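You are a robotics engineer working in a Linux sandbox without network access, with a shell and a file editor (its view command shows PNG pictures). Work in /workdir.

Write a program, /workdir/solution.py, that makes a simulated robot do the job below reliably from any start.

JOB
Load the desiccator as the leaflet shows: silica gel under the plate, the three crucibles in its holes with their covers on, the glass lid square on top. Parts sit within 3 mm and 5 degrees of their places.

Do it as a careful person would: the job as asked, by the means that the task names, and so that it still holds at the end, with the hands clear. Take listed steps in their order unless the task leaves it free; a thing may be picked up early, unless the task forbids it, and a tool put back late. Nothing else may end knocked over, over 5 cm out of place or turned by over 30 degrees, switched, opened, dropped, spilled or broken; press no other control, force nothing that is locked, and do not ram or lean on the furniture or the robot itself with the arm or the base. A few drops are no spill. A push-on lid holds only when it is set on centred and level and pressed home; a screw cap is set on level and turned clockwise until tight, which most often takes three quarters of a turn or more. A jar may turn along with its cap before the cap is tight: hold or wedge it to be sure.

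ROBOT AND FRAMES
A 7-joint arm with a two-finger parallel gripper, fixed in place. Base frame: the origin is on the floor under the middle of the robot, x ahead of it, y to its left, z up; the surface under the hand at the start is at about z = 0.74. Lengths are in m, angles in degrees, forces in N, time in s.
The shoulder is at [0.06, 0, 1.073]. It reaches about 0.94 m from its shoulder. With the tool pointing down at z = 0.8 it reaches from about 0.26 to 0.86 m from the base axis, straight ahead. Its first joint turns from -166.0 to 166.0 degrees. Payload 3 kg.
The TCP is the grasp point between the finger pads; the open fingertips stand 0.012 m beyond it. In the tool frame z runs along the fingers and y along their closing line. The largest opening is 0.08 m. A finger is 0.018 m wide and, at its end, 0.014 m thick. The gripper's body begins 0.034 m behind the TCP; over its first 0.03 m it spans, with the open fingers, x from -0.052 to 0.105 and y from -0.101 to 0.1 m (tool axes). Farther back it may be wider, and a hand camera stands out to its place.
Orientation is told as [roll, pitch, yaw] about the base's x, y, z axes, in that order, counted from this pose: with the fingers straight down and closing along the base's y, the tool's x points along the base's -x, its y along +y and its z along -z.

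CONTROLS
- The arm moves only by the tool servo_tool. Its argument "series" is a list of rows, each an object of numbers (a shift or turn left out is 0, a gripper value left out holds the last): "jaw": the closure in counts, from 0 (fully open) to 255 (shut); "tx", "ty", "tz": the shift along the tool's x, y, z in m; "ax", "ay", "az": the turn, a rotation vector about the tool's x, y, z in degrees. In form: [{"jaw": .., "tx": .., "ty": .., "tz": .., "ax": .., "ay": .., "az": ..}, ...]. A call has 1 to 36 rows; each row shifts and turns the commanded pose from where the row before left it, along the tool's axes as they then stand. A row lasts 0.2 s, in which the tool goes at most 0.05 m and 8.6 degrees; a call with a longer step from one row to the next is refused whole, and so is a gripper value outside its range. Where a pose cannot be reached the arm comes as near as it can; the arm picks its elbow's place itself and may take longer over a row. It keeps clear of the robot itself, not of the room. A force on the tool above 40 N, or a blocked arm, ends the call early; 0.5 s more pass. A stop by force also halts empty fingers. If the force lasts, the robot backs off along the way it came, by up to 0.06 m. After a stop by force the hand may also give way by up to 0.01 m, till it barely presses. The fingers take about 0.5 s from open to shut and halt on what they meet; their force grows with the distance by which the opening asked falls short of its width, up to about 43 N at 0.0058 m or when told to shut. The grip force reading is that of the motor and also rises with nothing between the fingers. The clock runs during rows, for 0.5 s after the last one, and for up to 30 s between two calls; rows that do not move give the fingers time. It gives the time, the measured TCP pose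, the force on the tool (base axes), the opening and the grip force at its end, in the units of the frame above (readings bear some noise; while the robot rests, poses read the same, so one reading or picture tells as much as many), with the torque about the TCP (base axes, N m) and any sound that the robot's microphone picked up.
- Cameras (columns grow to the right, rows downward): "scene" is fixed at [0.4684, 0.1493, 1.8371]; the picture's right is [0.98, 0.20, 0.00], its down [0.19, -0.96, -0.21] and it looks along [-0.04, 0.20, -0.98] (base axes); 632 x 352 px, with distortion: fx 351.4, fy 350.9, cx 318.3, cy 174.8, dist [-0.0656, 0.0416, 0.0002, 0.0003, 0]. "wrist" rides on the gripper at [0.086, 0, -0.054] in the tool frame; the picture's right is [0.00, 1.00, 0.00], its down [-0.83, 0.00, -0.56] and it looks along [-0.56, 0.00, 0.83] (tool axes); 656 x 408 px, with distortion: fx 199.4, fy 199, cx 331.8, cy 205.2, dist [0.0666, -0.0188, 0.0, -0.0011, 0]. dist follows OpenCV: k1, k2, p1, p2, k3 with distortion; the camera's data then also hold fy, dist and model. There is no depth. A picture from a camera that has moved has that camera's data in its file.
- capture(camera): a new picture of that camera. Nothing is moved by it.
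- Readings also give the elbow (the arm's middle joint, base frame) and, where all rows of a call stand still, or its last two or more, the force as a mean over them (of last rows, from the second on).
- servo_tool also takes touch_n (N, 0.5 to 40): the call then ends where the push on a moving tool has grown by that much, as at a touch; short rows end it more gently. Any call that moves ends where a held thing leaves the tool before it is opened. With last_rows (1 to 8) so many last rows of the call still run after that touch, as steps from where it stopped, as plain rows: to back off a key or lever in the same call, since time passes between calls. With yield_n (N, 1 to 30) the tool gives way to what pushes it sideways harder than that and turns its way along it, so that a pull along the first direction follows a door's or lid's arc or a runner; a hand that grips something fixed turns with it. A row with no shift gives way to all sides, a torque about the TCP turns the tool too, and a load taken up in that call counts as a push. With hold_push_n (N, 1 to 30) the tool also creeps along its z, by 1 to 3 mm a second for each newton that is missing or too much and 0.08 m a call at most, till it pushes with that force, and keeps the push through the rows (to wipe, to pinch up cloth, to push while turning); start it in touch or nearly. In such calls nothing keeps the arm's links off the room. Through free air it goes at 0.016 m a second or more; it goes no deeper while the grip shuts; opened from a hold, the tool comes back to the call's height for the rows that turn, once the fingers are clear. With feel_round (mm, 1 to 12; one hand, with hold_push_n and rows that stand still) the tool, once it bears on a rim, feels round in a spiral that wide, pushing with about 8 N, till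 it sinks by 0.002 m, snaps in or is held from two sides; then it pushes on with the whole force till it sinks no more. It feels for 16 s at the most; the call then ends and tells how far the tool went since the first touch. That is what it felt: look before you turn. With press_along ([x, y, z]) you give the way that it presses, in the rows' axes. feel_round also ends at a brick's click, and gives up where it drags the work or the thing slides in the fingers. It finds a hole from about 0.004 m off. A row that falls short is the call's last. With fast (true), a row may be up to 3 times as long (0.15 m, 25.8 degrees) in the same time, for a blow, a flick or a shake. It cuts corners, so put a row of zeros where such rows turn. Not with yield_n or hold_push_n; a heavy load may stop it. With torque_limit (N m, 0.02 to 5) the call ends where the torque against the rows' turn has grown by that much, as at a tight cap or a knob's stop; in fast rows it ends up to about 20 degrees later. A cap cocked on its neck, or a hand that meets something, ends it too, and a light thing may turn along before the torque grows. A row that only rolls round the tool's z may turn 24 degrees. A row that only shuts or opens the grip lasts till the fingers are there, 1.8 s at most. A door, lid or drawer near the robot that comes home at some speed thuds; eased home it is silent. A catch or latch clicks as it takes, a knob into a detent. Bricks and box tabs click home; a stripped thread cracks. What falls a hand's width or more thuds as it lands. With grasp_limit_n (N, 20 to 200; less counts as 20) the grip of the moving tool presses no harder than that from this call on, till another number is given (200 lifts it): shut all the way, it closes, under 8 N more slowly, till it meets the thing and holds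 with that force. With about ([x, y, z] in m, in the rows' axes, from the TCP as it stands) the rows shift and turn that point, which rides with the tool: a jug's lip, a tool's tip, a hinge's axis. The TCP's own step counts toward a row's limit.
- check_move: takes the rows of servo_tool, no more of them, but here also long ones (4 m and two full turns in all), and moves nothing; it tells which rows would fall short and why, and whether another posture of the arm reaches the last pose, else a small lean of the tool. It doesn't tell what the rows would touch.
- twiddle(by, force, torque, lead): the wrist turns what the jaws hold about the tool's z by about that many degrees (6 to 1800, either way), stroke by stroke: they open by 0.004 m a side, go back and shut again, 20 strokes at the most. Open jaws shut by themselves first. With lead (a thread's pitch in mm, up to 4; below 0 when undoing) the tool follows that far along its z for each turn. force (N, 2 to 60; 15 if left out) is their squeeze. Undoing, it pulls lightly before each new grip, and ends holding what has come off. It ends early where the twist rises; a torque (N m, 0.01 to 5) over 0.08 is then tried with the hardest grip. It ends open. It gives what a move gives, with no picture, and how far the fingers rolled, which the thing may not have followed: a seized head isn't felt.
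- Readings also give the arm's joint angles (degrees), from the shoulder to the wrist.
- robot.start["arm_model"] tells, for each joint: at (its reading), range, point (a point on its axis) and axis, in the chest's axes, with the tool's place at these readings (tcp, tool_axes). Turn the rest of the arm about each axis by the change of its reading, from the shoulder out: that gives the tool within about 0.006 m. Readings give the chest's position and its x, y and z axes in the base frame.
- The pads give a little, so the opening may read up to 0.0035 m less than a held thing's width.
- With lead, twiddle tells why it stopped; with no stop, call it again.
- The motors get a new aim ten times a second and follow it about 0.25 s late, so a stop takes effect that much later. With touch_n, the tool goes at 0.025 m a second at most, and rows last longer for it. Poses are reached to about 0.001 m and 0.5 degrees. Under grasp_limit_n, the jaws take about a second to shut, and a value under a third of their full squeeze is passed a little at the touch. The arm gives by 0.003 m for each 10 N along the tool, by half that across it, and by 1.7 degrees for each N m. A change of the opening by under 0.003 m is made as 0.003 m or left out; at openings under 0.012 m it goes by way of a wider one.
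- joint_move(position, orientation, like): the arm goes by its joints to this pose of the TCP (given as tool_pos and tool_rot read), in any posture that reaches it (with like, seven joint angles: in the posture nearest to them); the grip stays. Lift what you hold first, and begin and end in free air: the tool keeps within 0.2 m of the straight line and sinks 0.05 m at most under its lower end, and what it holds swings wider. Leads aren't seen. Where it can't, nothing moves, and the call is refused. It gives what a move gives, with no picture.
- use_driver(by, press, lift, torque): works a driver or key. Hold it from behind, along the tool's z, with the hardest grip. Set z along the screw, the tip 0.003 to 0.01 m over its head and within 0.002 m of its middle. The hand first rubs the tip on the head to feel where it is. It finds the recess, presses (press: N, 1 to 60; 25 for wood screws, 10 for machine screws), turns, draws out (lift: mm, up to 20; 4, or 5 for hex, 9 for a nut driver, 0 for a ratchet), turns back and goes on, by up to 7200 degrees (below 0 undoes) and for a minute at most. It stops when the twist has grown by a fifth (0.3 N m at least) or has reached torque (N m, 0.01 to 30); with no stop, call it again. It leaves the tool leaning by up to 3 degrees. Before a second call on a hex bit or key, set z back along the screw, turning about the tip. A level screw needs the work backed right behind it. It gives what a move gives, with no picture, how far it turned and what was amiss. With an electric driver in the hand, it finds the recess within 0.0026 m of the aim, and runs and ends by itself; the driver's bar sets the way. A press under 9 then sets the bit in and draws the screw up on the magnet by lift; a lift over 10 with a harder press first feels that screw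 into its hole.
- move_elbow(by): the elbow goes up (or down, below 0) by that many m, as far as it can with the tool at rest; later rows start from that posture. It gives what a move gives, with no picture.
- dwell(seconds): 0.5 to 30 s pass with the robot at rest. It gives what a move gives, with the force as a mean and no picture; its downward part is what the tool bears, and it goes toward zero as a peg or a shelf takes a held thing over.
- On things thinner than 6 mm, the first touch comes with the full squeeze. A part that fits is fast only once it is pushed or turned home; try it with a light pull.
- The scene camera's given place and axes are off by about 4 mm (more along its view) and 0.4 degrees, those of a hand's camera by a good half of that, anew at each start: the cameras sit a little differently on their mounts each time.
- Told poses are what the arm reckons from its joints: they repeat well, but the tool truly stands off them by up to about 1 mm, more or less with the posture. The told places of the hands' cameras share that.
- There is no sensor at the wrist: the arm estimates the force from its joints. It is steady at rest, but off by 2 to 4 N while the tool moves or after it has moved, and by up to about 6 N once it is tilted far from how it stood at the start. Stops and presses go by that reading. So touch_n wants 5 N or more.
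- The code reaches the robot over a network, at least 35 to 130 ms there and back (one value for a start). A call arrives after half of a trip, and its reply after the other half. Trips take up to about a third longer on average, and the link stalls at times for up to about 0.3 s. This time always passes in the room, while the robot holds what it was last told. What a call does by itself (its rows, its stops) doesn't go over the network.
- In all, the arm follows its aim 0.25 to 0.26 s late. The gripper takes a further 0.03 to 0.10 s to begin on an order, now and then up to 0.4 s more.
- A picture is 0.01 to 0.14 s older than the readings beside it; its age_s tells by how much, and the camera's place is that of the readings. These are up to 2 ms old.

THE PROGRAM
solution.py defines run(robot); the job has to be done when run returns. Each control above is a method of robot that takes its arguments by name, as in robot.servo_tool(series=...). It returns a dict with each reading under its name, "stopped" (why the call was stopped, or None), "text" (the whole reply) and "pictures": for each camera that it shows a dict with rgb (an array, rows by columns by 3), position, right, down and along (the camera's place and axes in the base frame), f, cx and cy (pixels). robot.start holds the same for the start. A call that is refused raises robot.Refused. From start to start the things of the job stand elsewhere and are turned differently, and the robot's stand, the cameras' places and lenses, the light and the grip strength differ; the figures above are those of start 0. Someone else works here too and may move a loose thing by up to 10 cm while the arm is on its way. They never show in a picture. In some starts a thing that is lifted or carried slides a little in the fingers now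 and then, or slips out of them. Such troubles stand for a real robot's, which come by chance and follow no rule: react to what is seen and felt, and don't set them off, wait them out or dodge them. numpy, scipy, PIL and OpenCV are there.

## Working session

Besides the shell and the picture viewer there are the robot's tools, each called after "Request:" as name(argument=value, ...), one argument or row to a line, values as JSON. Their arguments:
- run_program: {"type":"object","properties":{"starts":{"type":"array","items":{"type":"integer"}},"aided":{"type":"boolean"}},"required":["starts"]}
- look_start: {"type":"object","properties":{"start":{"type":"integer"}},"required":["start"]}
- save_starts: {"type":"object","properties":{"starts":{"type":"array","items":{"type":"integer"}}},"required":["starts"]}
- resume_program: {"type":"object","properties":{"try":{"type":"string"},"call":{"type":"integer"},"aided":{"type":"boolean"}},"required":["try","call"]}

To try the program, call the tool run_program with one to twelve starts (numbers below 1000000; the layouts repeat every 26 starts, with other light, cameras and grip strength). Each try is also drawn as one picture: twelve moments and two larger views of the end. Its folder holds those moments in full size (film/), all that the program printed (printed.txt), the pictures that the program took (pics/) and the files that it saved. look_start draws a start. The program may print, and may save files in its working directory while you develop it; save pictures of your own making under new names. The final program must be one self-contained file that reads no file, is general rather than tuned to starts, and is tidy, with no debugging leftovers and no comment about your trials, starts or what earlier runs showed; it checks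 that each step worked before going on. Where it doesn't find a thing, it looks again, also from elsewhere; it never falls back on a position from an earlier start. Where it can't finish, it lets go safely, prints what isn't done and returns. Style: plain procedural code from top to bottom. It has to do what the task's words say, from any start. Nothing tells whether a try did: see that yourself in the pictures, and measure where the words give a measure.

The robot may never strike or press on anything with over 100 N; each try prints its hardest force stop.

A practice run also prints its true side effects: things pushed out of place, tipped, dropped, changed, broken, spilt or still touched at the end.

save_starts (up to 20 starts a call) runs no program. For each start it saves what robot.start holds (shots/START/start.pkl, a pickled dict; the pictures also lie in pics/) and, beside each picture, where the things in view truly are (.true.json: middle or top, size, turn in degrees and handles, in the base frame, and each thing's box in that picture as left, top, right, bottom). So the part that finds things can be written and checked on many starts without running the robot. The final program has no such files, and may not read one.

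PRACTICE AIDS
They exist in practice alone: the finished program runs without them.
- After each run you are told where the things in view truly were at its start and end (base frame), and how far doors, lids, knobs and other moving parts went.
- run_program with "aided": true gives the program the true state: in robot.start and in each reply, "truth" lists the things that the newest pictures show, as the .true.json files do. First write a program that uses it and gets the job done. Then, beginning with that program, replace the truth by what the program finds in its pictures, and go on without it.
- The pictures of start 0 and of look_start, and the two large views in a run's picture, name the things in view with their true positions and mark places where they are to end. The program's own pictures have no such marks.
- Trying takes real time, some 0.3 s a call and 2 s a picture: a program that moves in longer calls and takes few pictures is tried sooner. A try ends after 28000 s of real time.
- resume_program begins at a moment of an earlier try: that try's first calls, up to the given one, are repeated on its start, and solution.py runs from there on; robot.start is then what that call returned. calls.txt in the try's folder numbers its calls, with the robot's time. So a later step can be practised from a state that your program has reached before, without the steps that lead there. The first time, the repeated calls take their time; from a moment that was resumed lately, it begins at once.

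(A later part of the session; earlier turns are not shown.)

```bash
cd /workdir; cat dev/c_vision.py dev/d_find.py
```

```text
# ---------------------------------------------------------------- the hand's camera

def camera_pose(view, error=None):
    """Place and axes of the camera for a view, corrected for the error of its mount."""
    error = state["mount_error"] if error is None else error
    return view["told_place"] + view["told_axes"] @ error[:3], view["told_axes"] @ turn(error[3:])


def project(view, points, error=None):
    eye, axes = camera_pose(view, error)
    local = (points - eye) @ axes
    depth = np.maximum(local[..., 2], 0.002)
    x, y = local[..., 0] / depth, local[..., 1] / depth
    k1, k2, p1, p2, k3 = view["dist"]
    r2 = np.minimum(x * x + y * y, 4.0)
    gain = 1 + r2 * (k1 + r2 * (k2 + r2 * k3))
    u = x * gain + 2 * p1 * x * y + p2 * (r2 + 2 * x * x)
    v = y * gain + p1 * (r2 + 2 * y * y) + 2 * p2 * x * y
    return np.stack([u, v], -1) * view["focal"] + view["centre"]


def sample(image, pixels):
    """Image values at a two-dimensional array of pixels; zero outside of the picture."""
    return cv2.remap(image, pixels.astype(np.float32), None, cv2.INTER_LINEAR)


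def make_view(picture, point, axes, opening):
    """A picture with its lens, its brightness and orange images, their edges, and what the hand hides."""
    told_axes = np.array([picture["right"], picture["down"], picture["along"]], float).T
    view = dict(told_place=np.array(picture["position"], float),
                told_axes=Rotation.from_matrix(told_axes).as_matrix(),
                focal=np.array([picture["f"], picture.get("fy", picture["f"])]),
                centre=np.array([picture["cx"], picture["cy"]]) - 0.5,
                dist=picture.get("dist", np.zeros(5)), point=point, axes=axes)
    rgb = picture["rgb"].astype(np.float32)
    rgb *= 140.0 / np.percentile(rgb, 70)
    for name, mix, blur, faint in (("light", (0.75, 0.15, 0.1), 0.7, 1.2), ("orange", (1, 0, -1), 0.9, 3.0)):
        image = cv2.GaussianBlur(rgb @ np.float32(mix), (0, 0), blur)
        slope = np.dstack([cv2.Sobel(image, cv2.CV_32F, 1, 0), cv2.Sobel(image, cv2.CV_32F, 0, 1)]) / 8
        sharp = slope - cv2.GaussianBlur(slope, (0, 0), 4.0)
        slope *= np.clip((sharp * slope).sum(2) / ((slope ** 2).sum(2) + 1e-9), 0.0, 1.0)[..., None]
        steep = np.linalg.norm(slope, axis=2, keepdims=True)
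        floor = max(faint, 1.8 * float(np.median(steep)))
        view[name] = dict(image=image, edges=slope / np.sqrt(steep ** 2 + floor ** 2), floor=floor)
    free = np.zeros(rgb.shape[:2], np.uint8)
    free[4:-4, 4:-4] = 1
    half = opening / 2
    hidden = [box_points((-0.02, 0.022), (y, y + 0.05), (-0.05, -0.032)) for y in (-0.1, -0.05, 0.0, 0.05)]
    for side in (-1, 1):
        pad = box_points((-0.0095, 0.0095), (side * half, side * (half + 0.013)), (-0.008, 0.0125))
        root = box_points((-0.011, 0.011), (side * (half + 0.008), side * (half + 0.024)), (-0.034, -0.02))
        hidden += [pad, np.vstack([pad[pad[:, 2] < 0], root])]
    for solid in hidden:
        corners = np.clip(project(view, point + solid @ axes.T), -2000, 2000)
        cv2.fillConvexPoly(free, cv2.convexHull(np.round(corners).astype(np.int32)), 0)
    view["free"] = cv2.erode(free, np.ones((5, 5), np.uint8)).astype(np.float32)
    return view


def look():
    """Take a picture with the hand's camera. Its place also steadies the reading of the tool's pose."""
    picture = state["robot"].capture(camera="wrist")["pictures"]["wrist"]
    place = np.array(picture["position"], float)
    axes = np.array([picture["right"], picture["down"], picture["along"]], float).T
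    mounts = state["mounts"]
    mounts.append((axes.T @ (state["point"] - place), axes.T @ state["axes"]))
    state["point"] = place + axes @ np.median([m[0] for m in mounts], axis=0)
    state["axes"] = Rotation.from_matrix(axes @ np.median([m[1] for m in mounts], axis=0)).as_matrix()
    return make_view(picture, state["point"], state["axes"], state["width"])


# ---------------------------------------------------------------- outlines of the parts

def new_part(kind, foot, axes=None):
    return dict(kind=kind, foot=np.array(foot, float), axes=np.eye(3) if axes is None else axes)


def to_base(part, local):
    return part["foot"] + np.asarray(local) @ part["axes"].T


def footprint(part):
    return SOLIDS[part["kind"]][0][0]


def distance(part, other):
    """How far two parts' feet are apart, seen from above."""
    return np.linalg.norm((part["foot"] - other["foot"])[:2])


def angle_between(part, other):
    return np.degrees(np.arccos(np.clip(part["axes"][:, 2] @ other["axes"][:, 2], -1.0, 1.0)))


def levelled(part):
    return new_part(part["kind"], part["foot"], turn_onto(part["axes"][:, 2], UP) @ part["axes"])


def tilt_of(part):
    return np.degrees(np.arccos(np.clip(part["axes"][2, 2], -1.0, 1.0)))


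def has_fallen(part):
    return part["kind"] == "crucible" and tilt_of(part) > 22.0


def middle_of(part):
    return to_base(part, SOLIDS[part["kind"]][-1][2] / 2 * UP)


def hole_places():
    return np.array([HOLE_OFFSET * direction(120 * k) + PLATE_TOP * UP for k in range(3)])


def corners_of(kind):
    corners = np.array([row[:2] for row in PROFILES[kind]], float) / 1000
    return np.vstack([[0.0, corners[0, 1]], corners, [0.0, corners[-1, 1]]])


def extent(part, way):
    """How far a part reaches from the origin in a given direction."""
    radii, heights = corners_of(part["kind"]).T
    local = way @ part["axes"]
    return part["foot"] @ way + (heights * local[2] + radii * np.hypot(*local[:2])).max(initial=0.0)


def resting(kind, point, axes):
    """A part that is turned in a given way, with its middle over a point and its lowest edge at that height."""
    part = new_part(kind, np.zeros(3), axes)
    return new_part(kind, point + extent(part, -UP) * UP - middle_of(part) * FLAT, axes)


def hidden_by(part, points, eye):
    """Which points have some of a part between them and the eye."""
    start = (points - part["foot"]) @ part["axes"]
    ray = (eye - part["foot"]) @ part["axes"] - start
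    ray /= np.linalg.norm(ray, axis=1, keepdims=True)
    climb = np.where(np.abs(ray[:, 2]) < 1e-6, 1e-6, ray[:, 2])
    corners = corners_of(part["kind"])
    hidden = np.zeros(len(points), bool)
    for (r0, z0), (r1, z1) in zip(corners, corners[1:]):
        if z1 - z0 < 0.001 or (part["kind"] in GLASS and max(r0, r1) > 0.02):
            continue
        ends = np.stack([z0 + 0.0002 - start[:, 2], z1 - 0.0002 - start[:, 2]]) / climb
        first, last = np.maximum(ends.min(0), 0.001), np.minimum(ends.max(0), 0.2)
        lengths = first + (last - first) * np.linspace(0, 1, 16)[:, None]
        passed = start + lengths[..., None] * ray
        wall = r0 + (r1 - r0) * (passed[..., 2] - z0) / (z1 - z0)
        hidden |= (last > first) & (np.hypot(passed[..., 0], passed[..., 1]) < wall - 0.0003).any(0)
    return hidden


def behind_flange(bowl, points, eye):
    """Which points have the bowl's frosted flange between them and the eye."""
    share = (bowl["foot"][2] + BOWL_RIM - points[:, 2]) / np.maximum(eye[2] - points[:, 2], 1e-6)
    radius = np.linalg.norm((points + share[:, None] * (eye - points) - bowl["foot"]) * FLAT, axis=1)
    return (share > 0) & (share < 1) & (radius > BOWL_INSIDE - 0.001) & (radius < footprint(bowl) + 0.001)


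def outline(view, part, others=(), spacing=2.5, with_holes=True):
    """The edge points of a part that a view should show: in the part's frame, in the picture,
    their outward normals there, and the sign of the brightness step along these."""
    kind = part["kind"]
    eye = camera_pose(view)[0]
    local_eye = (eye - part["foot"]) @ part["axes"]
    pitch = spacing * max(np.linalg.norm(local_eye), 0.05) / view["focal"][0]
    corners = corners_of(kind)
    most = 24 if kind == "lid" and tilt_of(part) > 20.0 else 150    # a leaning lid shows little but its knob
    pieces = []

    def circle(radius):
        angles = np.linspace(0, 2 * np.pi, int(np.clip(2 * np.pi * radius / pitch, 12, most)), endpoint=False)
        outward = np.stack([np.cos(angles), np.sin(angles), 0 * angles], -1)
        return outward, np.cross(UP, outward)

    def add(points, along, outward, sign, chosen, outer=False):
        if sign is not None:
            pieces.append(np.hstack([points, along, outward, np.tile([sign, outer], (len(points), 1))])[chosen])

    for k, (_, _, as_outline, as_crease, as_wall) in enumerate(PROFILES[kind], 1):
        (radius, height), before, after = corners[k], corners[k] - corners[k - 1], corners[k + 1] - corners[k]
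        outward, along = circle(radius)
        points = radius * outward + height * UP
        faces = [((local_eye - points) * (dz * outward - dr * UP)).sum(1) > 0 for dr, dz in (before, after)]
        add(points, along, outward, as_outline, faces[0] != faces[1], outer=after[1] > 0 or before[1] > 0)
        add(points, along, outward, None if tilt_of(part) > 55.0 else as_crease, faces[0] & faces[1])
        if as_wall is not None:
            edge_on = (radius + after[0] / after[1] * (local_eye[2] - height)) / np.hypot(*local_eye[:2])
            share = np.linspace(0.1, 0.9, int(np.clip(after[1] / pitch, 3, 20)))[:, None]
            for side in (-1, 1) if abs(edge_on) < 1 else ():
                angle = np.arctan2(local_eye[1], local_eye[0]) + side * np.arccos(edge_on)
                outward = direction(np.degrees(angle)) + 0 * share
                along = after[0] * outward + after[1] * UP
                add(radius * outward + height * UP + share * along, along / np.linalg.norm(after),
                    outward, as_wall, share[:, 0] > 0)
    if kind == "plate" and with_holes:
        outward, along = circle(HOLE_RADIUS)
        for middle in hole_places():
            add(middle + HOLE_RADIUS * outward, along, outward, 1, outward @ (local_eye - middle) > 0)
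    table = np.vstack(pieces)
    points = to_base(part, table[:, :3])
    pixels = project(view, points)
    along, outward = (project(view, points + 1e-4 * table[:, k:k + 3] @ part["axes"].T) - pixels for k in (3, 6))
    normals = along[:, ::-1] * [1, -1] / (np.linalg.norm(along, axis=1, keepdims=True) + 1e-12)
    normals *= np.where((normals * outward).sum(1) < 0, -1, 1)[:, None]
    shown = ~hidden_by(part, points, eye)
    for other in others:
        if other is not part and np.linalg.norm(other["foot"] - part["foot"]) < 0.25:
            shown &= ~hidden_by(other, points, eye)
            if other["kind"] == "bowl" and kind not in GLASS:
                shown &= ~behind_flange(other, points, eye)
    signs = table[:, 9]
    if kind in PORCELAIN and part["foot"][2] > TABLE + 0.02:
        signs = signs * (table[:, 10] == 0)
    return table[shown, :3], pixels[shown], normals[shown], signs[shown]


def channel(view, part):
    return view["orange" if part["kind"] == "can" else "light"]


def agreement(view, part, pixels, normals, signs):
    """For rows of outline pixels: the sum of their agreement with the picture's edges (1 for a
    clear edge, 0 for chance), and how many of them are in sight."""
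    free = sample(view["free"], pixels)
    edges = sample(channel(view, part)["edges"], pixels)
    across = edges[..., 0] * normals[:, 0] + edges[..., 1] * normals[:, 1]
    along = edges[..., 0] * normals[:, 1] - edges[..., 1] * normals[:, 0]
    score = np.where(signs == 0, across ** 2 - along ** 2, signs * across * np.abs(across))
    return (score * free).sum(1), free.sum(1)


def match(view, part, others=()):
    """How well a part's outline agrees with a view, from about 0 to 1."""
    _, pixels, normals, signs = outline(view, part, others)
    if len(pixels) < 8:
        return 0.0
    total, seen = agreement(view, part, pixels[None], normals, signs)
    return float(total[0] / max(seen[0], 0.4 * len(pixels), 20))


def shifted_matches(views, part, shifts, others=(), with_holes=True):
    """The match of a part in several views for each of many small shifts of it."""
    total, weight = np.zeros(len(shifts)), np.zeros(len(shifts))
    for view in views:
        local, pixels, normals, signs = outline(view, part, others, with_holes=with_holes)
        every = slice(None, None, 1 + len(local) // 100)
        local, pixels, normals, signs = local[every], pixels[every], normals[every], signs[every]
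        if len(local) < 8:
            continue
        points = to_base(part, local)
        slopes = np.stack([project(view, points + 0.001 * step) - pixels for step in np.eye(3)]) / 0.001
        moved = np.float32(pixels) + np.tensordot(np.float32(shifts), np.float32(slopes), 1)
        moved += np.float32(project(view, points[0] + shifts) - moved[:, 0])[:, None]
        score, seen = agreement(view, part, moved, np.float32(normals), np.float32(signs))
        total += score / len(local)
        weight += seen / len(local)
    return total / np.maximum(weight, 0.5 + 0.2 * (len(views) - 1))


def grid(reach, step, axes=((1, 0, 0), (0, 1, 0))):
    """Shifts that cover a square along two axes."""
    span = np.arange(-round(reach / step), round(reach / step) + 1) * step
    return np.stack(np.meshgrid(span, span), -1).reshape(-1, 2) @ np.array(axes, float)


def edge_points(view, part, others, reach):
    """Where the picture's edges lie near a part's outline: (points of the part, pixels, normals, weights)."""
    local, pixels, normals, signs = outline(view, part, others)
    if not len(local):
        return local, pixels, normals, signs
    image = channel(view, part)
    steps = np.arange(-reach - 1, reach + 1.01, 0.5)
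    lines = pixels[:, None] + steps[:, None] * normals[:, None]
    aside = (normals[:, ::-1] * [1, -1])[:, None]
    profile = np.mean([sample(image["image"], lines + k * aside) for k in (-1, 0, 1)], axis=0)
    slope = profile[:, 2:] - profile[:, :-2]
    slope = np.where(signs[:, None] == 0, np.abs(slope), signs[:, None] * slope)
    inner = slope[:, 1:-1]
    peaks = (inner >= slope[:, :-2]) & (inner >= slope[:, 2:])
    best = np.argmax(inner * peaks * np.exp(-(steps[2:-2] / reach) ** 2), axis=1) + 1
    rows = np.arange(len(local))
    before, peak, after = (slope[rows, best + k] for k in (-1, 0, 1))
    offset = steps[best + 1] + 0.25 * (before - after) / np.minimum(before - 2 * peak + after, -1e-6)
    good = peaks[rows, best - 1] & (peak > 0.8 * image["floor"]) & (sample(view["free"], pixels[None])[0] > 0.99)
    weights = peak / np.hypot(peak, 2.5 * image["floor"])
    weights /= 0.3 * np.sqrt(max(good.sum(), 20) / 20)
    return local[good], (pixels + offset[:, None] * normals)[good], normals[good], weights[good]


def misfit(view, part, edges, error=None):
    """Distances of edge points from a part's outline, weighted, with large ones played down."""
    local, pixels, normals, weights = edges
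    gaps = ((project(view, to_base(part, local), error) - pixels) * normals).sum(1)
    return weights * 0.4 * np.arcsinh(gaps / 0.4)


def changed(part, change):
    """The part shifted by change[:3] and turned by change[3:] about its foot (base axes)."""
    return new_part(part["kind"], part["foot"] + change[:3], turn(change[3:]) @ part["axes"])


def pose_gap(part, expected, spread, frame=np.eye(3), pivot=0.0):
    """How far a part's pose is from an expected one, in units of the spread (m and degrees along the
    frame's axes); the shift is that of the point on its axis at the pivot's height."""
    shift = to_base(part, pivot * UP) - to_base(expected, pivot * UP)
    angles = np.degrees(Rotation.from_matrix(part["axes"] @ expected["axes"].T).as_rotvec())
    return np.concatenate([shift @ frame, angles @ frame]) / spread


def refine(views, part, others, prior):
    """Fit a part's pose to the edges near its outline; prior(part) gives the gaps to what is expected."""
    for reach in (3.0, 2.0, 1.5):
        edges = [edge_points(view, part, others, reach) for view in views]
        if sum(len(found[0]) for found in edges) < 8:
            break

        def gaps(change):
            trial = changed(part, change)
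            return np.concatenate([misfit(view, trial, found) for view, found in zip(views, edges)] + [prior(trial)])

        fit = least_squares(gaps, np.zeros(6), x_scale=[0.001] * 3 + [0.02] * 3, method="lm", max_nfev=120)
        part = changed(part, fit.x)
    return part


def turn_to_holes(views, plate, others=()):
    """The plate turned about its axis so that its holes lie on those in the views."""
    trials = [changed(plate, np.array([0, 0, 0, *(plate["axes"][:, 2] * np.radians(angle))]))
              for angle in np.arange(-60, 60, 2.5)]
    return max(trials, key=lambda trial: sum(match(view, trial, others) for view in views))


def locate(views, part, others=(), reach=0.008, rise_spread=0.0005, tilt_spread=0.3):
    """Find a standing part near where it is expected. Returns it and its match."""
    others = [other for other in others if other is not part]
    shifts = grid(reach, max(0.001, reach / 14))
    if not state["mount_error"].any():      # until the camera is calibrated, its distance is in doubt too
        ray = camera_pose(views[0])[0] - middle_of(part)
        shifts = np.vstack([grid(0.015, 0.0015) + share * ray / ray[2] for share in np.linspace(-0.012, 0.012, 9)])
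    best = shifts[np.argmax(shifted_matches(views, part, shifts, others))]
    spin_spread = 0.5 if part["kind"] in GLASS and tilt_of(part) < 10.0 else 10.0    # spin would mimic a smaller rim
    spread = np.array([0.02, 0.02, rise_spread, tilt_spread, tilt_spread, spin_spread])
    found = refine(views, new_part(part["kind"], part["foot"] + best, part["axes"]), others,
                   lambda trial: pose_gap(trial, part, spread))
    return found, np.mean([match(view, found, others) for view in views])

# ---------------------------------------------------------------- finding the parts

def solve_mount(sightings, parts):
    """Fit the camera's mount error and the parts' poses to sightings (view, index of the part, pose
    in that view alone). Returns the parts and each sighting's typical misfit."""
    edges = [edge_points(view, seen, (), 2.0) for view, _, seen in sightings]
    mount_spread = np.array([0.0025] * 3 + [np.radians(0.3)] * 3)
    spreads = {"plate": np.array([0.05, 0.05, 0.002, 0.5, 0.5, 20.0]),
               "bowl": np.array([0.05, 0.05, 0.0002, 0.2, 0.2, 1.0])}

    def unpack(values):
        return [changed(part, values[6 * k + 6:6 * k + 12]) for k, part in enumerate(parts)]

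    def misfits(values):
        trials = unpack(values)
        return [misfit(view, trials[k], found, values[:6]) for (view, k, _), found in zip(sightings, edges)]

    def gaps(values):
        priors = [pose_gap(trial, part, spreads[part["kind"]]) for trial, part in zip(unpack(values), parts)]
        return np.concatenate(misfits(values) + priors + [values[:6] / mount_spread])

    start = np.concatenate([state["mount_error"], np.zeros(6 * len(parts))])
    fit = least_squares(gaps, start, x_scale=([0.001] * 3 + [0.005] * 3) * (1 + len(parts)))
    state["mount_error"] = fit.x[:6]
    return unpack(fit.x), [np.median(np.abs(m / found[3])) for m, found in zip(misfits(fit.x), edges)]


def overlaps(part, others):
    """Whether a part would be where one of the others is; there is room under the bowl's flange."""
    for other in others:
        slack = 0.012 + 0.008 * (other["kind"] == "bowl") + 0.006 * has_fallen(part) * (other["kind"] != "crucible")
        if np.linalg.norm((middle_of(part) - middle_of(other)) * FLAT) < footprint(part) + footprint(other) - slack:
            return True
    return False


def in_sight(view, points):
    eye, axes = camera_pose(view)
    ahead = (points - eye) @ axes[:, 2] > 0.5 * np.linalg.norm(points - eye, axis=1)
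    return ahead & (sample(view["free"], project(view, points)[None])[0] > 0.5)


def search(views, kind, middle, reach, others, tilt=0.0, floor=None):
    """Parts of a kind that may rest round a middle with a given tilt, the likeliest first.
    They are on the table or a tray unless the height of another floor is given."""
    side, dislike, headings = (0.1, 0.0, 12) if reach > 0.3 else (0.05, 1.0, 24 if kind in PORCELAIN else 48)
    if floor is None:
        floor = TABLE + (0.0 if kind == "bowl" else 0.75 * TRAY_FLOOR)
    stances = [turn(np.radians(tilt) * direction(360 * k / headings)) for k in range(headings if tilt else 1)]
    tiles = middle * FLAT + floor * UP + grid(reach, side)
    radius = np.linalg.norm((tiles - state["shoulder"])[:, :2], axis=1)
    shifts = grid(side / 2, 0.0025)
    count = int(round(np.sqrt(len(shifts))))
    found = []
    for tile in tiles[(radius > 0.3) & (radius < 1.02)]:
        showing = [view for view in views if in_sight(view, tile + grid(side / 2, side / 2)).any()]
        for axes in stances if showing else ():
            part = resting(kind, tile, axes)
            scores = shifted_matches(showing, part, shifts, with_holes=False).reshape(count, count)
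            peaks = (scores >= cv2.dilate(scores, np.ones((9, 9)))) & (scores > 0.25)
            found += [(scores.flat[k], new_part(kind, part["foot"] + shifts[k], axes)) for k in np.flatnonzero(peaks)]
    chosen = []
    for _, part in sorted(found, key=lambda entry: dislike * np.linalg.norm(entry[1]["foot"] - middle) - entry[0]):
        if len(chosen) < 3 and not overlaps(part, list(others) + chosen):
            chosen.append(part)
    return chosen


def sight(views, part, others, reach, rise_spread=0.003):
    """A part's pose near where it is expected, or None if the views do not show it there.
    A standing part's tilt counts only if it is marked and seen from the side."""
    if tilt_of(part) > 20.0 or (tilt_of(part) > 8.0 and part["kind"] == "plate"):
        found = locate(views, part, others, reach, 0.003, 2.0)[0]
        found = turn_to_holes(views, found, others) if part["kind"] == "plate" else found
        found, score = locate(views, found, others, 0.002, 0.003, 2.0)
        return found if score > SURE[part["kind"]] else None
    rays = [camera_pose(view)[0] - part["foot"] for view in views]
    from_side = any(ray[2] < 0.94 * np.linalg.norm(ray) for ray in rays)
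    start = levelled(part) if from_side else part
    if part["kind"] == "bowl" and state["mount_error"].any():
        rise_spread = 0.0002
    if part["kind"] == "plate":
        start = turn_to_holes(views, locate(views, start, others, reach, rise_spread, 6.0)[0], others)
        start = levelled(start) if from_side else start
    found, score = locate(views, start, others, reach, rise_spread, 0.1)
    if from_side and part["kind"] != "bowl":
        tilted, tilted_score = locate(views, part if tilt_of(part) > 1.0 else start, others, reach, rise_spread, 6.0)
        if tilt_of(tilted) > (2.5 if part["kind"] == "crucible" else 3.5) and tilted_score > score + 0.02:
            found, score = tilted, tilted_score
    return found if score > SURE[part["kind"]] else None


def mistaken(view, part):
    """Whether what looks like a crucible is more like a cover, or the other way round."""
    if part["kind"] not in PORCELAIN:
        return False
    rival = PORCELAIN[part["kind"] == PORCELAIN[0]]
    brim = to_base(part, SOLIDS[part["kind"]][0][2] * UP)
    ray = camera_pose(view)[0] - brim
    foot = brim + ray / ray[2] * (SOLIDS[rival][0][2] - SOLIDS[part["kind"]][0][2]) - SOLIDS[rival][0][2] * UP
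    return locate([view], new_part(rival, foot), (), 0.012, 0.003, 0.1)[1] > match(view, part)


def clarity(view, part, others):
    """A part's match with a view, less where much of it is hidden or where only some of its sides agree."""
    _, pixels, normals, signs = outline(view, part, others)
    if len(pixels) < 8:
        return 0.0
    sides = np.round(np.arctan2(normals[:, 1], normals[:, 0]) / (np.pi / 4)) % 8
    total, seen = np.array([agreement(view, part, pixels[None, sides == side], normals[sides == side],
                                      signs[sides == side]) for side in np.unique(sides)])[..., 0].T
    weights = np.minimum(seen, 0.08 * len(pixels))
    even = (weights * total / np.maximum(seen, 1e-6)).sum() / max(weights.sum(), 1e-6)
    return even * min(1.0, seen.sum() / len(outline(view, part)[0]) / 0.6)


def spot_in(view, kind, place, others, reach=0.15, tilt=0.0, floor=None):
    """The parts of a kind that a view seems to show round a place, the likeliest first."""
    rivals = [other for other in others if floor is None or other["kind"] == kind]
    for candidate in search([view], kind, place, reach, rivals, tilt, floor):
        found = sight([view], candidate, others, 0.004)
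        if found is not None and not overlaps(found, rivals) and not mistaken(view, found):
            yield found


def spot_leaning(view, kind, bowl, others):
    """The plate or the lid, where a view seems to show it leaning against the bowl's flange."""
    trials = []
    for outward in map(direction, range(0, 360, 6)):
        shifts = grid(0.025, 0.0025, (outward, 0.4 * np.cross(UP, outward)))
        for tilt in np.radians(np.arange(27, 60, 3)):
            axes = turn(np.cross(UP, outward) * tilt)
            edge = bowl["foot"] + (footprint(bowl) + BOWL_RIM / np.tan(tilt) - 0.018) * outward + 0.002 * UP
            foot = edge - SOLIDS[kind][0][0] * axes @ outward
            scores = shifted_matches([view], new_part(kind, foot, axes), shifts, with_holes=False)
            trials.append((scores.max(), new_part(kind, foot + shifts[np.argmax(scores)], axes)))
    best = sorted(trials, key=lambda trial: -trial[0])[:6]
    return [found for found in (sight([view], part, others, 0.003) for _, part in best) if found is not None]


def borne_out(sightings, views, others):
    """Of the sightings (view, part), the one that another of the views bears out best, fitted to both, or None."""
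    fits = []
    for view, seen in sightings:
        apart = [second for second in views if np.linalg.norm(second["told_place"] - view["told_place"]) > 0.06]
        for pair in [(view, second) for second in apart]:
            found = sight(pair, seen, others, 0.005)
            if found is None or overlaps(found, [other for other in others if other["kind"] == seen["kind"]]):
                continue
            scores = [clarity(one, found, others) for one in pair]
            if min(scores) > SURE[seen["kind"]] - 0.15 and np.mean(scores) > SURE[seen["kind"]] + 0.06:
                fits.append((np.mean(scores), found))
    return max(fits, key=lambda fit: fit[0])[1] if fits else None


def held_pose(view, expected, others=()):
    """The pose of a part in the fingers, which may have slid or swung a little. Returns it and its match."""
    axes = view["axes"]
    pivot = float((view["point"] - expected["foot"]) @ expected["axes"][:, 2])
    shifts = grid(0.010, 0.001, (axes[:, 0], axes[:, 2]))
    costs = (np.linalg.norm(shifts, axis=1) / 0.010) ** 2 * 0.06
    trials = []
    for angle in np.arange(-20, 21, 4):
        swing = turn(axes[:, 1] * np.radians(angle))
        part = new_part(expected["kind"], view["point"] + swing @ (expected["foot"] - view["point"]),
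                        swing @ expected["axes"])
        scores = shifted_matches([view], part, shifts, others) - costs - 0.06 * (angle / 20) ** 2
        trials.append((scores.max(), new_part(part["kind"], part["foot"] + shifts[np.argmax(scores)], part["axes"])))
    spread = np.array([0.003, 0.001, 0.003, 3.0, 8.0, 10.0])
    found = refine([view], max(trials, key=lambda trial: trial[0])[1], others,
                   lambda trial: pose_gap(trial, expected, spread, axes, pivot))
    return found, match(view, found, others)
```

```bash
cd /workdir; sed -n 1,420p dev/e_task.py
```

```text
# ---------------------------------------------------------------- keeping track of the parts

def others_than(*parts):
    return [other for other in state["parts"] if not any(other is part for part in parts)]


def set_pose(part, found):
    part.update(foot=found["foot"], axes=found["axes"])


def contents():
    """The parts that are in or on the bowl."""
    bowl = state["bowl"]
    return [part for part in others_than(bowl, state["held"]) if distance(part, bowl) < BOWL_INSIDE]


def loose_parts(*kinds):
    """The parts of some kinds that are not yet in the bowl."""
    return [part for part in state["parts"] if part["kind"] in kinds and distance(part, state["bowl"]) > BOWL_INSIDE]


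def rests_on(part, other):
    """Whether a part is a cover that lies on the other, a crucible."""
    return (part["kind"], other["kind"]) == ("cover", "crucible") and distance(part, other) < 0.012


def clear_height():
    """A height at which the empty hand passes over everything."""
    tops = [extent(part, UP) for part in others_than(state["held"])]
    return max([TABLE + BOWL_RIM] + tops) + 0.05


def look_from(point, swivel=0.0):
    axes = tool_axes(point, swivel)
    travel(np.asarray(point, float), axes, clear_height(), FULL_OPENING)
    if raise_elbow():
        travel(np.asarray(point, float), axes, clear_height())
    return look()


def look_down_on(part, swivel=0.0):
    return look_from([*part["foot"][:2], clear_height()], swivel)


def survey(offset):
    """Three pictures from high up, across the table that the fixed camera is aimed at."""
    camera = state["robot"].start["pictures"]["scene"]
    place, along = np.array(camera["position"], float), np.array(camera["along"], float)
    state["middle"] = place + along * (TABLE - place[2]) / along[2]
    aim = bearing(state["middle"]) + offset
    angles = sorted([aim - 30.0, aim, aim + 30.0], reverse=bearing(state["point"]) > aim)
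    state["survey"] = [look_from(state["shoulder"] * FLAT + 0.55 * direction(angle) + 1.05 * UP) for angle in angles]


def look_round(place, swivel=0.0):
    """A view of a place from a middling height."""
    outward = direction(bearing(place))
    radius = np.clip((place - state["shoulder"]) @ outward - 0.03, 0.35, 0.76)
    return look_from(state["shoulder"] * FLAT + radius * outward + max(TABLE + 0.19, clear_height()) * UP, swivel)


def hunt(kind, place, others):
    """Look for a part round a place, from up to four sides and first from that which faces away from the bowl.
    Unless it simply stands on the table, two views must agree on it. Returns it or None."""
    bowl = state["bowl"]
    away = (place - bowl["foot"]) * FLAT
    stances = [(place, 0.15, LYING_TILT, None)] if kind == "crucible" else []
    if np.linalg.norm(away) < 0.16:
        stances += [(bowl["foot"], 0.08, tilt, TABLE + height) for tilt, height in STANCES.get(kind, ())]
    views, sightings = [], []
    for swivel in sorted((0.0, 90.0, -90.0, 180.0), key=lambda side: direction(bearing(place) + side) @ away):
        likely = [seen["foot"] for view, seen in sightings if clarity(view, seen, others) > 0.7]
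        view = look_round(likely[-1] if likely else place, swivel)
        views.append(view)
        found = next(spot_in(view, kind, place, others), None)
        if found is not None and clarity(view, found, others) > SURE[kind] + 0.1:
            return found
        sightings += [] if found is None else [(view, found)]
        for middle, *stance in stances:
            sightings += [(view, seen) for seen in spot_in(view, kind, middle, others, *stance)]
        if kind in ("plate", "lid"):
            sightings += [(view, seen) for seen in spot_leaning(view, kind, bowl, others)]
        found = borne_out(sightings, views, others)
        if found is not None:
            return found
    return None


def find(kind, others):
    """Find a part that is none of the others, anywhere on the table. Returns it or None."""
    for offset, swivel in ((None, 0.0), (15.0, 50.0), (-15.0, -50.0), (45.0, 0.0), (-45.0, 0.0)):
        if offset is not None:
            survey(offset)
        for candidate in search(state["survey"], kind, state["middle"], 0.6, others):
            for found in spot_in(look_round(candidate["foot"], swivel), kind, candidate["foot"], others):
                return found
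        if kind == "crucible" and offset == 15.0:
            fallen = search(state["survey"], kind, state["middle"], 0.6, others, LYING_TILT)
            round_bowl = [state["bowl"]["foot"] + 0.12 * direction(angle) for angle in range(0, 360, 90)]
            for place in [part["foot"] for part in fallen] + round_bowl:
                found = hunt(kind, place, others)
                if found is not None:
                    return found
    return None


def find_bowl_again():
    """Find the bowl when it is not where it was thought to be. Returns False if it is nowhere to be seen."""
    bowl = state["bowl"]
    others = others_than(bowl, *contents())
    found = hunt("bowl", bowl["foot"], others) or find("bowl", others)
    if found is not None:
        follow_bowl(found, look_down_on(found))
    return found is not None


def find_again(part):
    """Find a part that is not where it was thought to be, and the small ones that it may have knocked.
    Returns False if it is nowhere to be seen."""
    near = [other for other in loose_parts(*PORCELAIN) if other is not part and distance(other, part) < 0.12]
    view = look_round(part["foot"]) if near else None
    lost = [other for other in near if sight([view], other, others_than(other, part), 0.004) is None] + [part]
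    while lost:
        kind, others = lost[0]["kind"], others_than(*lost)
        found = hunt(kind, lost[0]["foot"], others) or find(kind, others)
        if found is not None:
            set_pose(lost[0], found)
        del lost[0]
    return found is not None


def follow_bowl(found, view):
    """Take a new pose of the bowl; if it has been moved, what is in it has gone along and may have turned."""
    bowl, inside = state["bowl"], contents()
    shift = (found["foot"] - bowl["foot"]) * FLAT
    rest = others_than(bowl, *inside)

    def turned(part, angle):
        spin = turn(np.radians(angle) * UP)
        foot = found["foot"] + spin @ (part["foot"] + shift - found["foot"])
        return new_part(part["kind"], foot, spin @ part["axes"])

    def fit(angle):
        trials = [turned(part, angle) for part in inside]
        return sum(match(view, trial, trials + rest) for trial in trials if trial["kind"] != "can")

    angle = max(np.arange(-60, 60, 2.0), key=fit) if np.linalg.norm(shift) > 0.004 else 0.0
    for part in inside:
        set_pose(part, turned(part, angle))
    bowl["foot"] = bowl["foot"] + shift


def track_bowl(view):
    """Bring the bowl and what is in it up to date. Returns False if the view does not show it."""
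    bowl = state["bowl"]
    found = sight([view], bowl, others_than(bowl), 0.008)
    if found is None:
        found = next(spot_in(view, "bowl", bowl["foot"], others_than(bowl, state["held"], *contents())), None)
    if found is not None:
        follow_bowl(found, view)
    return found is not None


def calibrate():
    """Measure how the hand's camera sits on its mount, from pictures all round the plate and one of the bowl."""
    parts = [state["plate"], state["bowl"]]
    parts[1]["foot"][2] = TABLE
    views = []
    for swivel, height, back in ((0, 0.17, 0.06), (-90, 0.12, -0.02), (0, 0.085, 0.0), (90, 0.12, 0.02),
                                 (180, 0.11, -0.03)):
        point = parts[0]["foot"] + height * UP
        views.append((look_from(point - back * direction(bearing(point) + swivel), swivel), 0))
    views.append((look_from(parts[1]["foot"] + 0.17 * UP), 1))
    fitted = parts
    for _ in range(2):
        located = [locate([view], fitted[k], (), 0.012, 0.004, 0.7) for view, k in views]
        if any(score < SURE[found["kind"]] for found, score in located):
            return False
        fitted, misfits = solve_mount([(*views[k], found) for k, (found, _) in enumerate(located)], parts)
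    if max(misfits) > 0.4:
        state["mount_error"] = np.zeros(6)
        return False
    for part, found in zip(parts, fitted):
        set_pose(part, levelled(found))
    return True


def take_stock():
    """Find all the parts and calibrate the camera. Returns what is amiss, or None."""
    survey(0.0)
    for kind, count in COUNTS.items():
        for _ in range(count):
            found = find(kind, state["parts"])
            if found is None:
                return f"a {kind} was not found"
            state["parts"].append(found)
            state[kind] = found
        if kind == "bowl":
            if not (calibrate() or any(find_again(state["plate"]) and find_bowl_again() and calibrate()
                                       for _ in range(2))):
                return "the camera could not be calibrated"
    state["first_places"] = np.array([part["foot"] for part in state["parts"]])
    return None


# ---------------------------------------------------------------- planning a move

def place_of(part, target):
    """The part as it is to stand at a target: (support, point in its frame), or (None, point on the table)."""
    support, point = target
    return new_part(part["kind"], point if support is None else to_base(support, point), levelled(part)["axes"])


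def release_place(part, target, lean):
    """Where a part is let go. The hand is wider than the bowl, so the can is let go a little over its floor."""
    place = place_of(part, target)
    if part["kind"] == "can" and target[0] is not None:
        place["foot"][2] = TABLE + BOWL_RIM + 0.0025 + 0.00045 * abs(lean) - 0.034 - GRIPS["can"]["height"]
    return place


def release_swivel(part, target, lean, blocked=()):
    opening = GRIPS[part["kind"]]["release"]
    return best_swivel(release_place(part, target, lean), lean, opening, others_than(part), blocked)


def plan_grip(part, target, blocked):
    """The (swivel, lean) of a grip with which a part can be taken and set at a target, or None."""
    others = [other for other in others_than(part) if not rests_on(part, other)]
    plans = []
    for lean in LEANS:
        into_bowl = target[0] is not None and part["kind"] != "lid"
        if (into_bowl and abs(lean) > 10) or (plans and min(plans)[0] < abs(lean) / 3):
            break
        take = best_swivel(part, lean, GRIPS[part["kind"]]["opening"], others, blocked)
        give = take and release_swivel(part, target, lean)
        if give:
            plans.append((take[0] + give[0] + abs(lean) / 3, take[1], lean))
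    return min(plans)[1:] if plans else None


def free_spots(part):
    """Bare, flat places among the parts and within easy reach, as targets, the best first."""
    others = others_than(part)
    feet = state["first_places"]
    hull = cv2.convexHull(np.float32(feet[:, :2]))
    room = footprint(part) + (0.022 if has_fallen(part) else 0.012)
    disc = grid(room, 0.002)
    disc = disc[np.linalg.norm(disc, axis=1) < room]
    spots = []
    for point in feet.mean(0) * FLAT + TABLE * UP + grid(0.45, 0.015):
        spot = new_part(part["kind"], point)
        if (0.42 < np.linalg.norm((point - state["shoulder"])[:2]) < 0.77
                and cv2.pointPolygonTest(hull, tuple(map(float, point[:2])), True) > -0.04
                and min(distance(spot, other) - footprint(other) for other in others) > room + 0.008):
            edges = [sample(view["light"]["edges"], project(view, point + disc)[None])[0]
                     for view in state["survey"] if in_sight(view, point + disc).all()]
            if edges:
                roughness = np.percentile(np.mean([(found ** 2).sum(1) for found in edges], axis=0), 97)
                if roughness < 0.5:
                    spots.append((roughness + 0.3 * distance(spot, part), point))
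    chosen = []
    for _, point in sorted(spots, key=lambda entry: entry[0]):
        if all(np.linalg.norm(point - other) > 0.025 for other in chosen):
            chosen.append(point)
    return [(None, point) for point in chosen]


def plan_stopover(part, target, blocked):
    """For a part that needs a new grip on its way: a place to set it down and the grip to get it there."""
    for spot in free_spots(part)[:40]:
        plan = plan_grip(part, spot, blocked)
        before = dict(part)
        set_pose(part, place_of(part, spot))
        onward = plan and plan_grip(part, target, ())
        set_pose(part, before)
        if onward:
            return spot, plan
    return None, None


def fallen_grips(part):
    """Poses (cost, point, axes, opening) of the hand round a crucible that has fallen over: across its
    mouth, or, where there is no room for that, any way round its middle."""
    others = [other for other in others_than(part) if distance(other, part) < 0.3]
    middle, axis = middle_of(part), part["axes"][:, 2]
    floor = max(-extent(part, -UP), TABLE if middle[2] < TABLE + BOWL_LEDGE else TABLE + BOWL_LEDGE + PLATE_TOP)
    across = np.degrees(np.arctan2(axis[1], axis[0])) - bearing(middle)
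    grips = []
    for swivel in np.arange(SWIVEL_RANGE[0] + (across - SWIVEL_RANGE[0]) % 15.0, SWIVEL_RANGE[1], 15.0):
        closing = tool_axes(middle, swivel)[:, 1]
        left, right = extent(part, closing), -extent(part, -closing)
        centre = middle + closing * ((left + right) / 2 - middle @ closing)
        opening, askew = left - right + 0.013, abs(closing @ axis)
        hand = hand_points(opening)
        for lean in RIGHTING_LEANS:
            axes = tool_axes(middle, swivel, lean)
            tips = 0.012 * abs(axes[2, 2]) + 0.009 * abs(axes[2, 0])
            aims = [(3.0, centre), (4.0, centre - 0.007 * axes[:, 2] * FLAT)]
            if askew < 0.05:
                aims.append((0.0, to_base(part, (SOLIDS["crucible"][0][2] - 0.002) * UP)))
            for cost, aim in aims:
                point = aim * FLAT + max(aim[2] + 0.002, floor + tips + 0.0085) * UP
                gap = room_at(point, axes, hand, others)
                if gap > 0.001:
                    cost += 6.0 * askew * (1.0 - askew ** 2) + 0.01 / min(gap, 0.01) + abs(lean) / 40
                    grips.append((cost, point, axes, opening))
    return grips


def plan_righting(part):
    """For a crucible that has fallen over: the hand's opening and its poses to take the crucible and to set
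    it down upright, or else on its side where it is easier to take. Returns None if there are none."""
    options = []
    for cost, point, axes, opening in fallen_grips(part):
        for lean in RIGHTING_LEANS:
            tilt = tilt_of(dict(axes=tool_axes(point, 0.0, lean) @ axes.T @ part["axes"]))
            if tilt < 18.0 or abs(tilt - LYING_TILT) < 25.0:
                rest = tilt / 6 if tilt < 18.0 else 20.0 + abs(tilt - LYING_TILT) / 6
                options.append((cost + abs(lean) / 40 + rest, point, axes, opening, lean))
    others, spots = others_than(part), free_spots(part)[:12]
    for _, point, axes, opening, lean in sorted(options, key=lambda option: option[0]):
        hand, choices = hand_points(opening), []
        for _, spot in spots:
            for swivel in np.arange(SWIVEL_RANGE[0], SWIVEL_RANGE[1] + 1, 30.0):
                goal_axes = tool_axes(spot, swivel, lean)
                change = goal_axes @ axes.T
                place = resting(part["kind"], spot, change @ part["axes"])
                goal = place["foot"] + change @ (point - part["foot"])
                if room_at(goal + 0.003 * UP, goal_axes, hand, others) > 0.003:
                    room = min(distance(place, other) - footprint(other) for other in others)
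                    away = (place["axes"][:, 2] - goal_axes[:, 2]) @ direction(bearing(spot))
                    choices.append((away - 20.0 * room, goal, goal_axes))
        if choices:
            return opening, (point, axes), min(choices, key=lambda choice: choice[0])[1:]
    return None


# ---------------------------------------------------------------- taking up and setting down

def note_hold(pose):
    """Keep the held part's pose in the tool frame."""
    state["hold"] = (state["axes"].T @ (pose["foot"] - state["point"]), state["axes"].T @ pose["axes"])


def holding():
    """Whether the part is still in the fingers; its pose is carried along with the hand."""
    part = state["held"]
    if part is None:
        return False
    offset, axes = state["hold"]
    part.update(foot=state["point"] + state["axes"] @ offset, axes=state["axes"] @ axes)
    least, most = state["hold_widths"]
    if not least < state["width"] < most or state["reply"]["grip_force"] < 5.0:
        print(f"The {part['kind']} has left the fingers.")
        state["held"] = None
    return state["held"] is not None


def watch_hold(view):
    """Allow for a part having slid or swung in the fingers."""
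    part = state["held"]
    if part["kind"] not in SWING_SEEN:
        return
    found, score = held_pose(view, part)
    if score < 0.35:
        return
    middle = SOLIDS[part["kind"]][-1][2] * (1.0 if part["kind"] == "crucible" else 0.5) * UP
    shift = to_base(found, middle) - to_base(part, middle)
    swung = angle_between(found, part) > SWING_SEEN[part["kind"]]
    if np.linalg.norm(shift * FLAT) > 0.0035 or (swung and part["kind"] != "crucible"):
        set_pose(part, found)
    else:
        axes = found["axes"] if swung else part["axes"]
        part.update(foot=to_base(part, middle) - axes @ middle + shift * UP * (abs(shift[2]) > 0.002), axes=axes)
    note_hold(part)


def come_over(part, swivel, lean):
    """Bring the open hand over a part and look at it. Returns its pose, or None if it is not there."""
    point, axes = grip_pose(part, swivel, lean)
    travel(point + 0.05 * UP, axes, clear_height(), GRIPS[part["kind"]]["opening"])
    state["view_over"] = look()
    return sight([state["view_over"]], part, others_than(part), 0.010)


def grasp(part, swivel, lean, blocked):
    """Go down round a part and shut the fingers on it. Returns False if it is not in the hand after that."""
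    grip, others = GRIPS[part["kind"]], others_than(part)
    point, axes = grip_pose(part, swivel, lean)
    if not move(point, axes, step=0.005, touch=7.0) and state["point"][2] > point[2] + 0.0015:
        blocked.append(swivel)
        return False
    view = look()
    found, score = locate([view], part, others, 0.006, 0.0003, 0.3)
    hidden = len(outline(view, part, others)[0]) < 0.5 * len(outline(view, part)[0])
    if not hidden and (score < 0.4 or distance(found, part) > 0.003):
        found = locate([state["view_over"], view], part, others, 0.006, 0.004, 0.3)[0]
        if match(view, found, others) < 0.4 or distance(found, part) > 0.006:
            return False
        set_pose(part, found)
        move(*grip_pose(part, swivel, lean), step=0.002, touch=7.0)
    closing = state["axes"][:, 1]
    middle = to_base(part, grip["height"] * UP)
    note_hold(new_part(part["kind"], part["foot"] + closing * ((state["point"] - middle) @ closing), part["axes"]))
    set_jaws(0.0, grip["force"])
    state.update(held=part, hold_widths=(grip["width"] - 0.004, grip["width"] + 0.004))
    return holding()


def pick_up(part, swivel, lean, blocked):
    """Take a part and lift it. Returns False if it is not in the hand after that."""
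    if grasp(part, swivel, lean, blocked):
        move(within_reach(state["point"] + 0.015 * UP - 0.015 * state["axes"][:, 2], state["axes"]), step=0.015)
    return holding()


def set_upright(crucible, swivel, lean, blocked):
```

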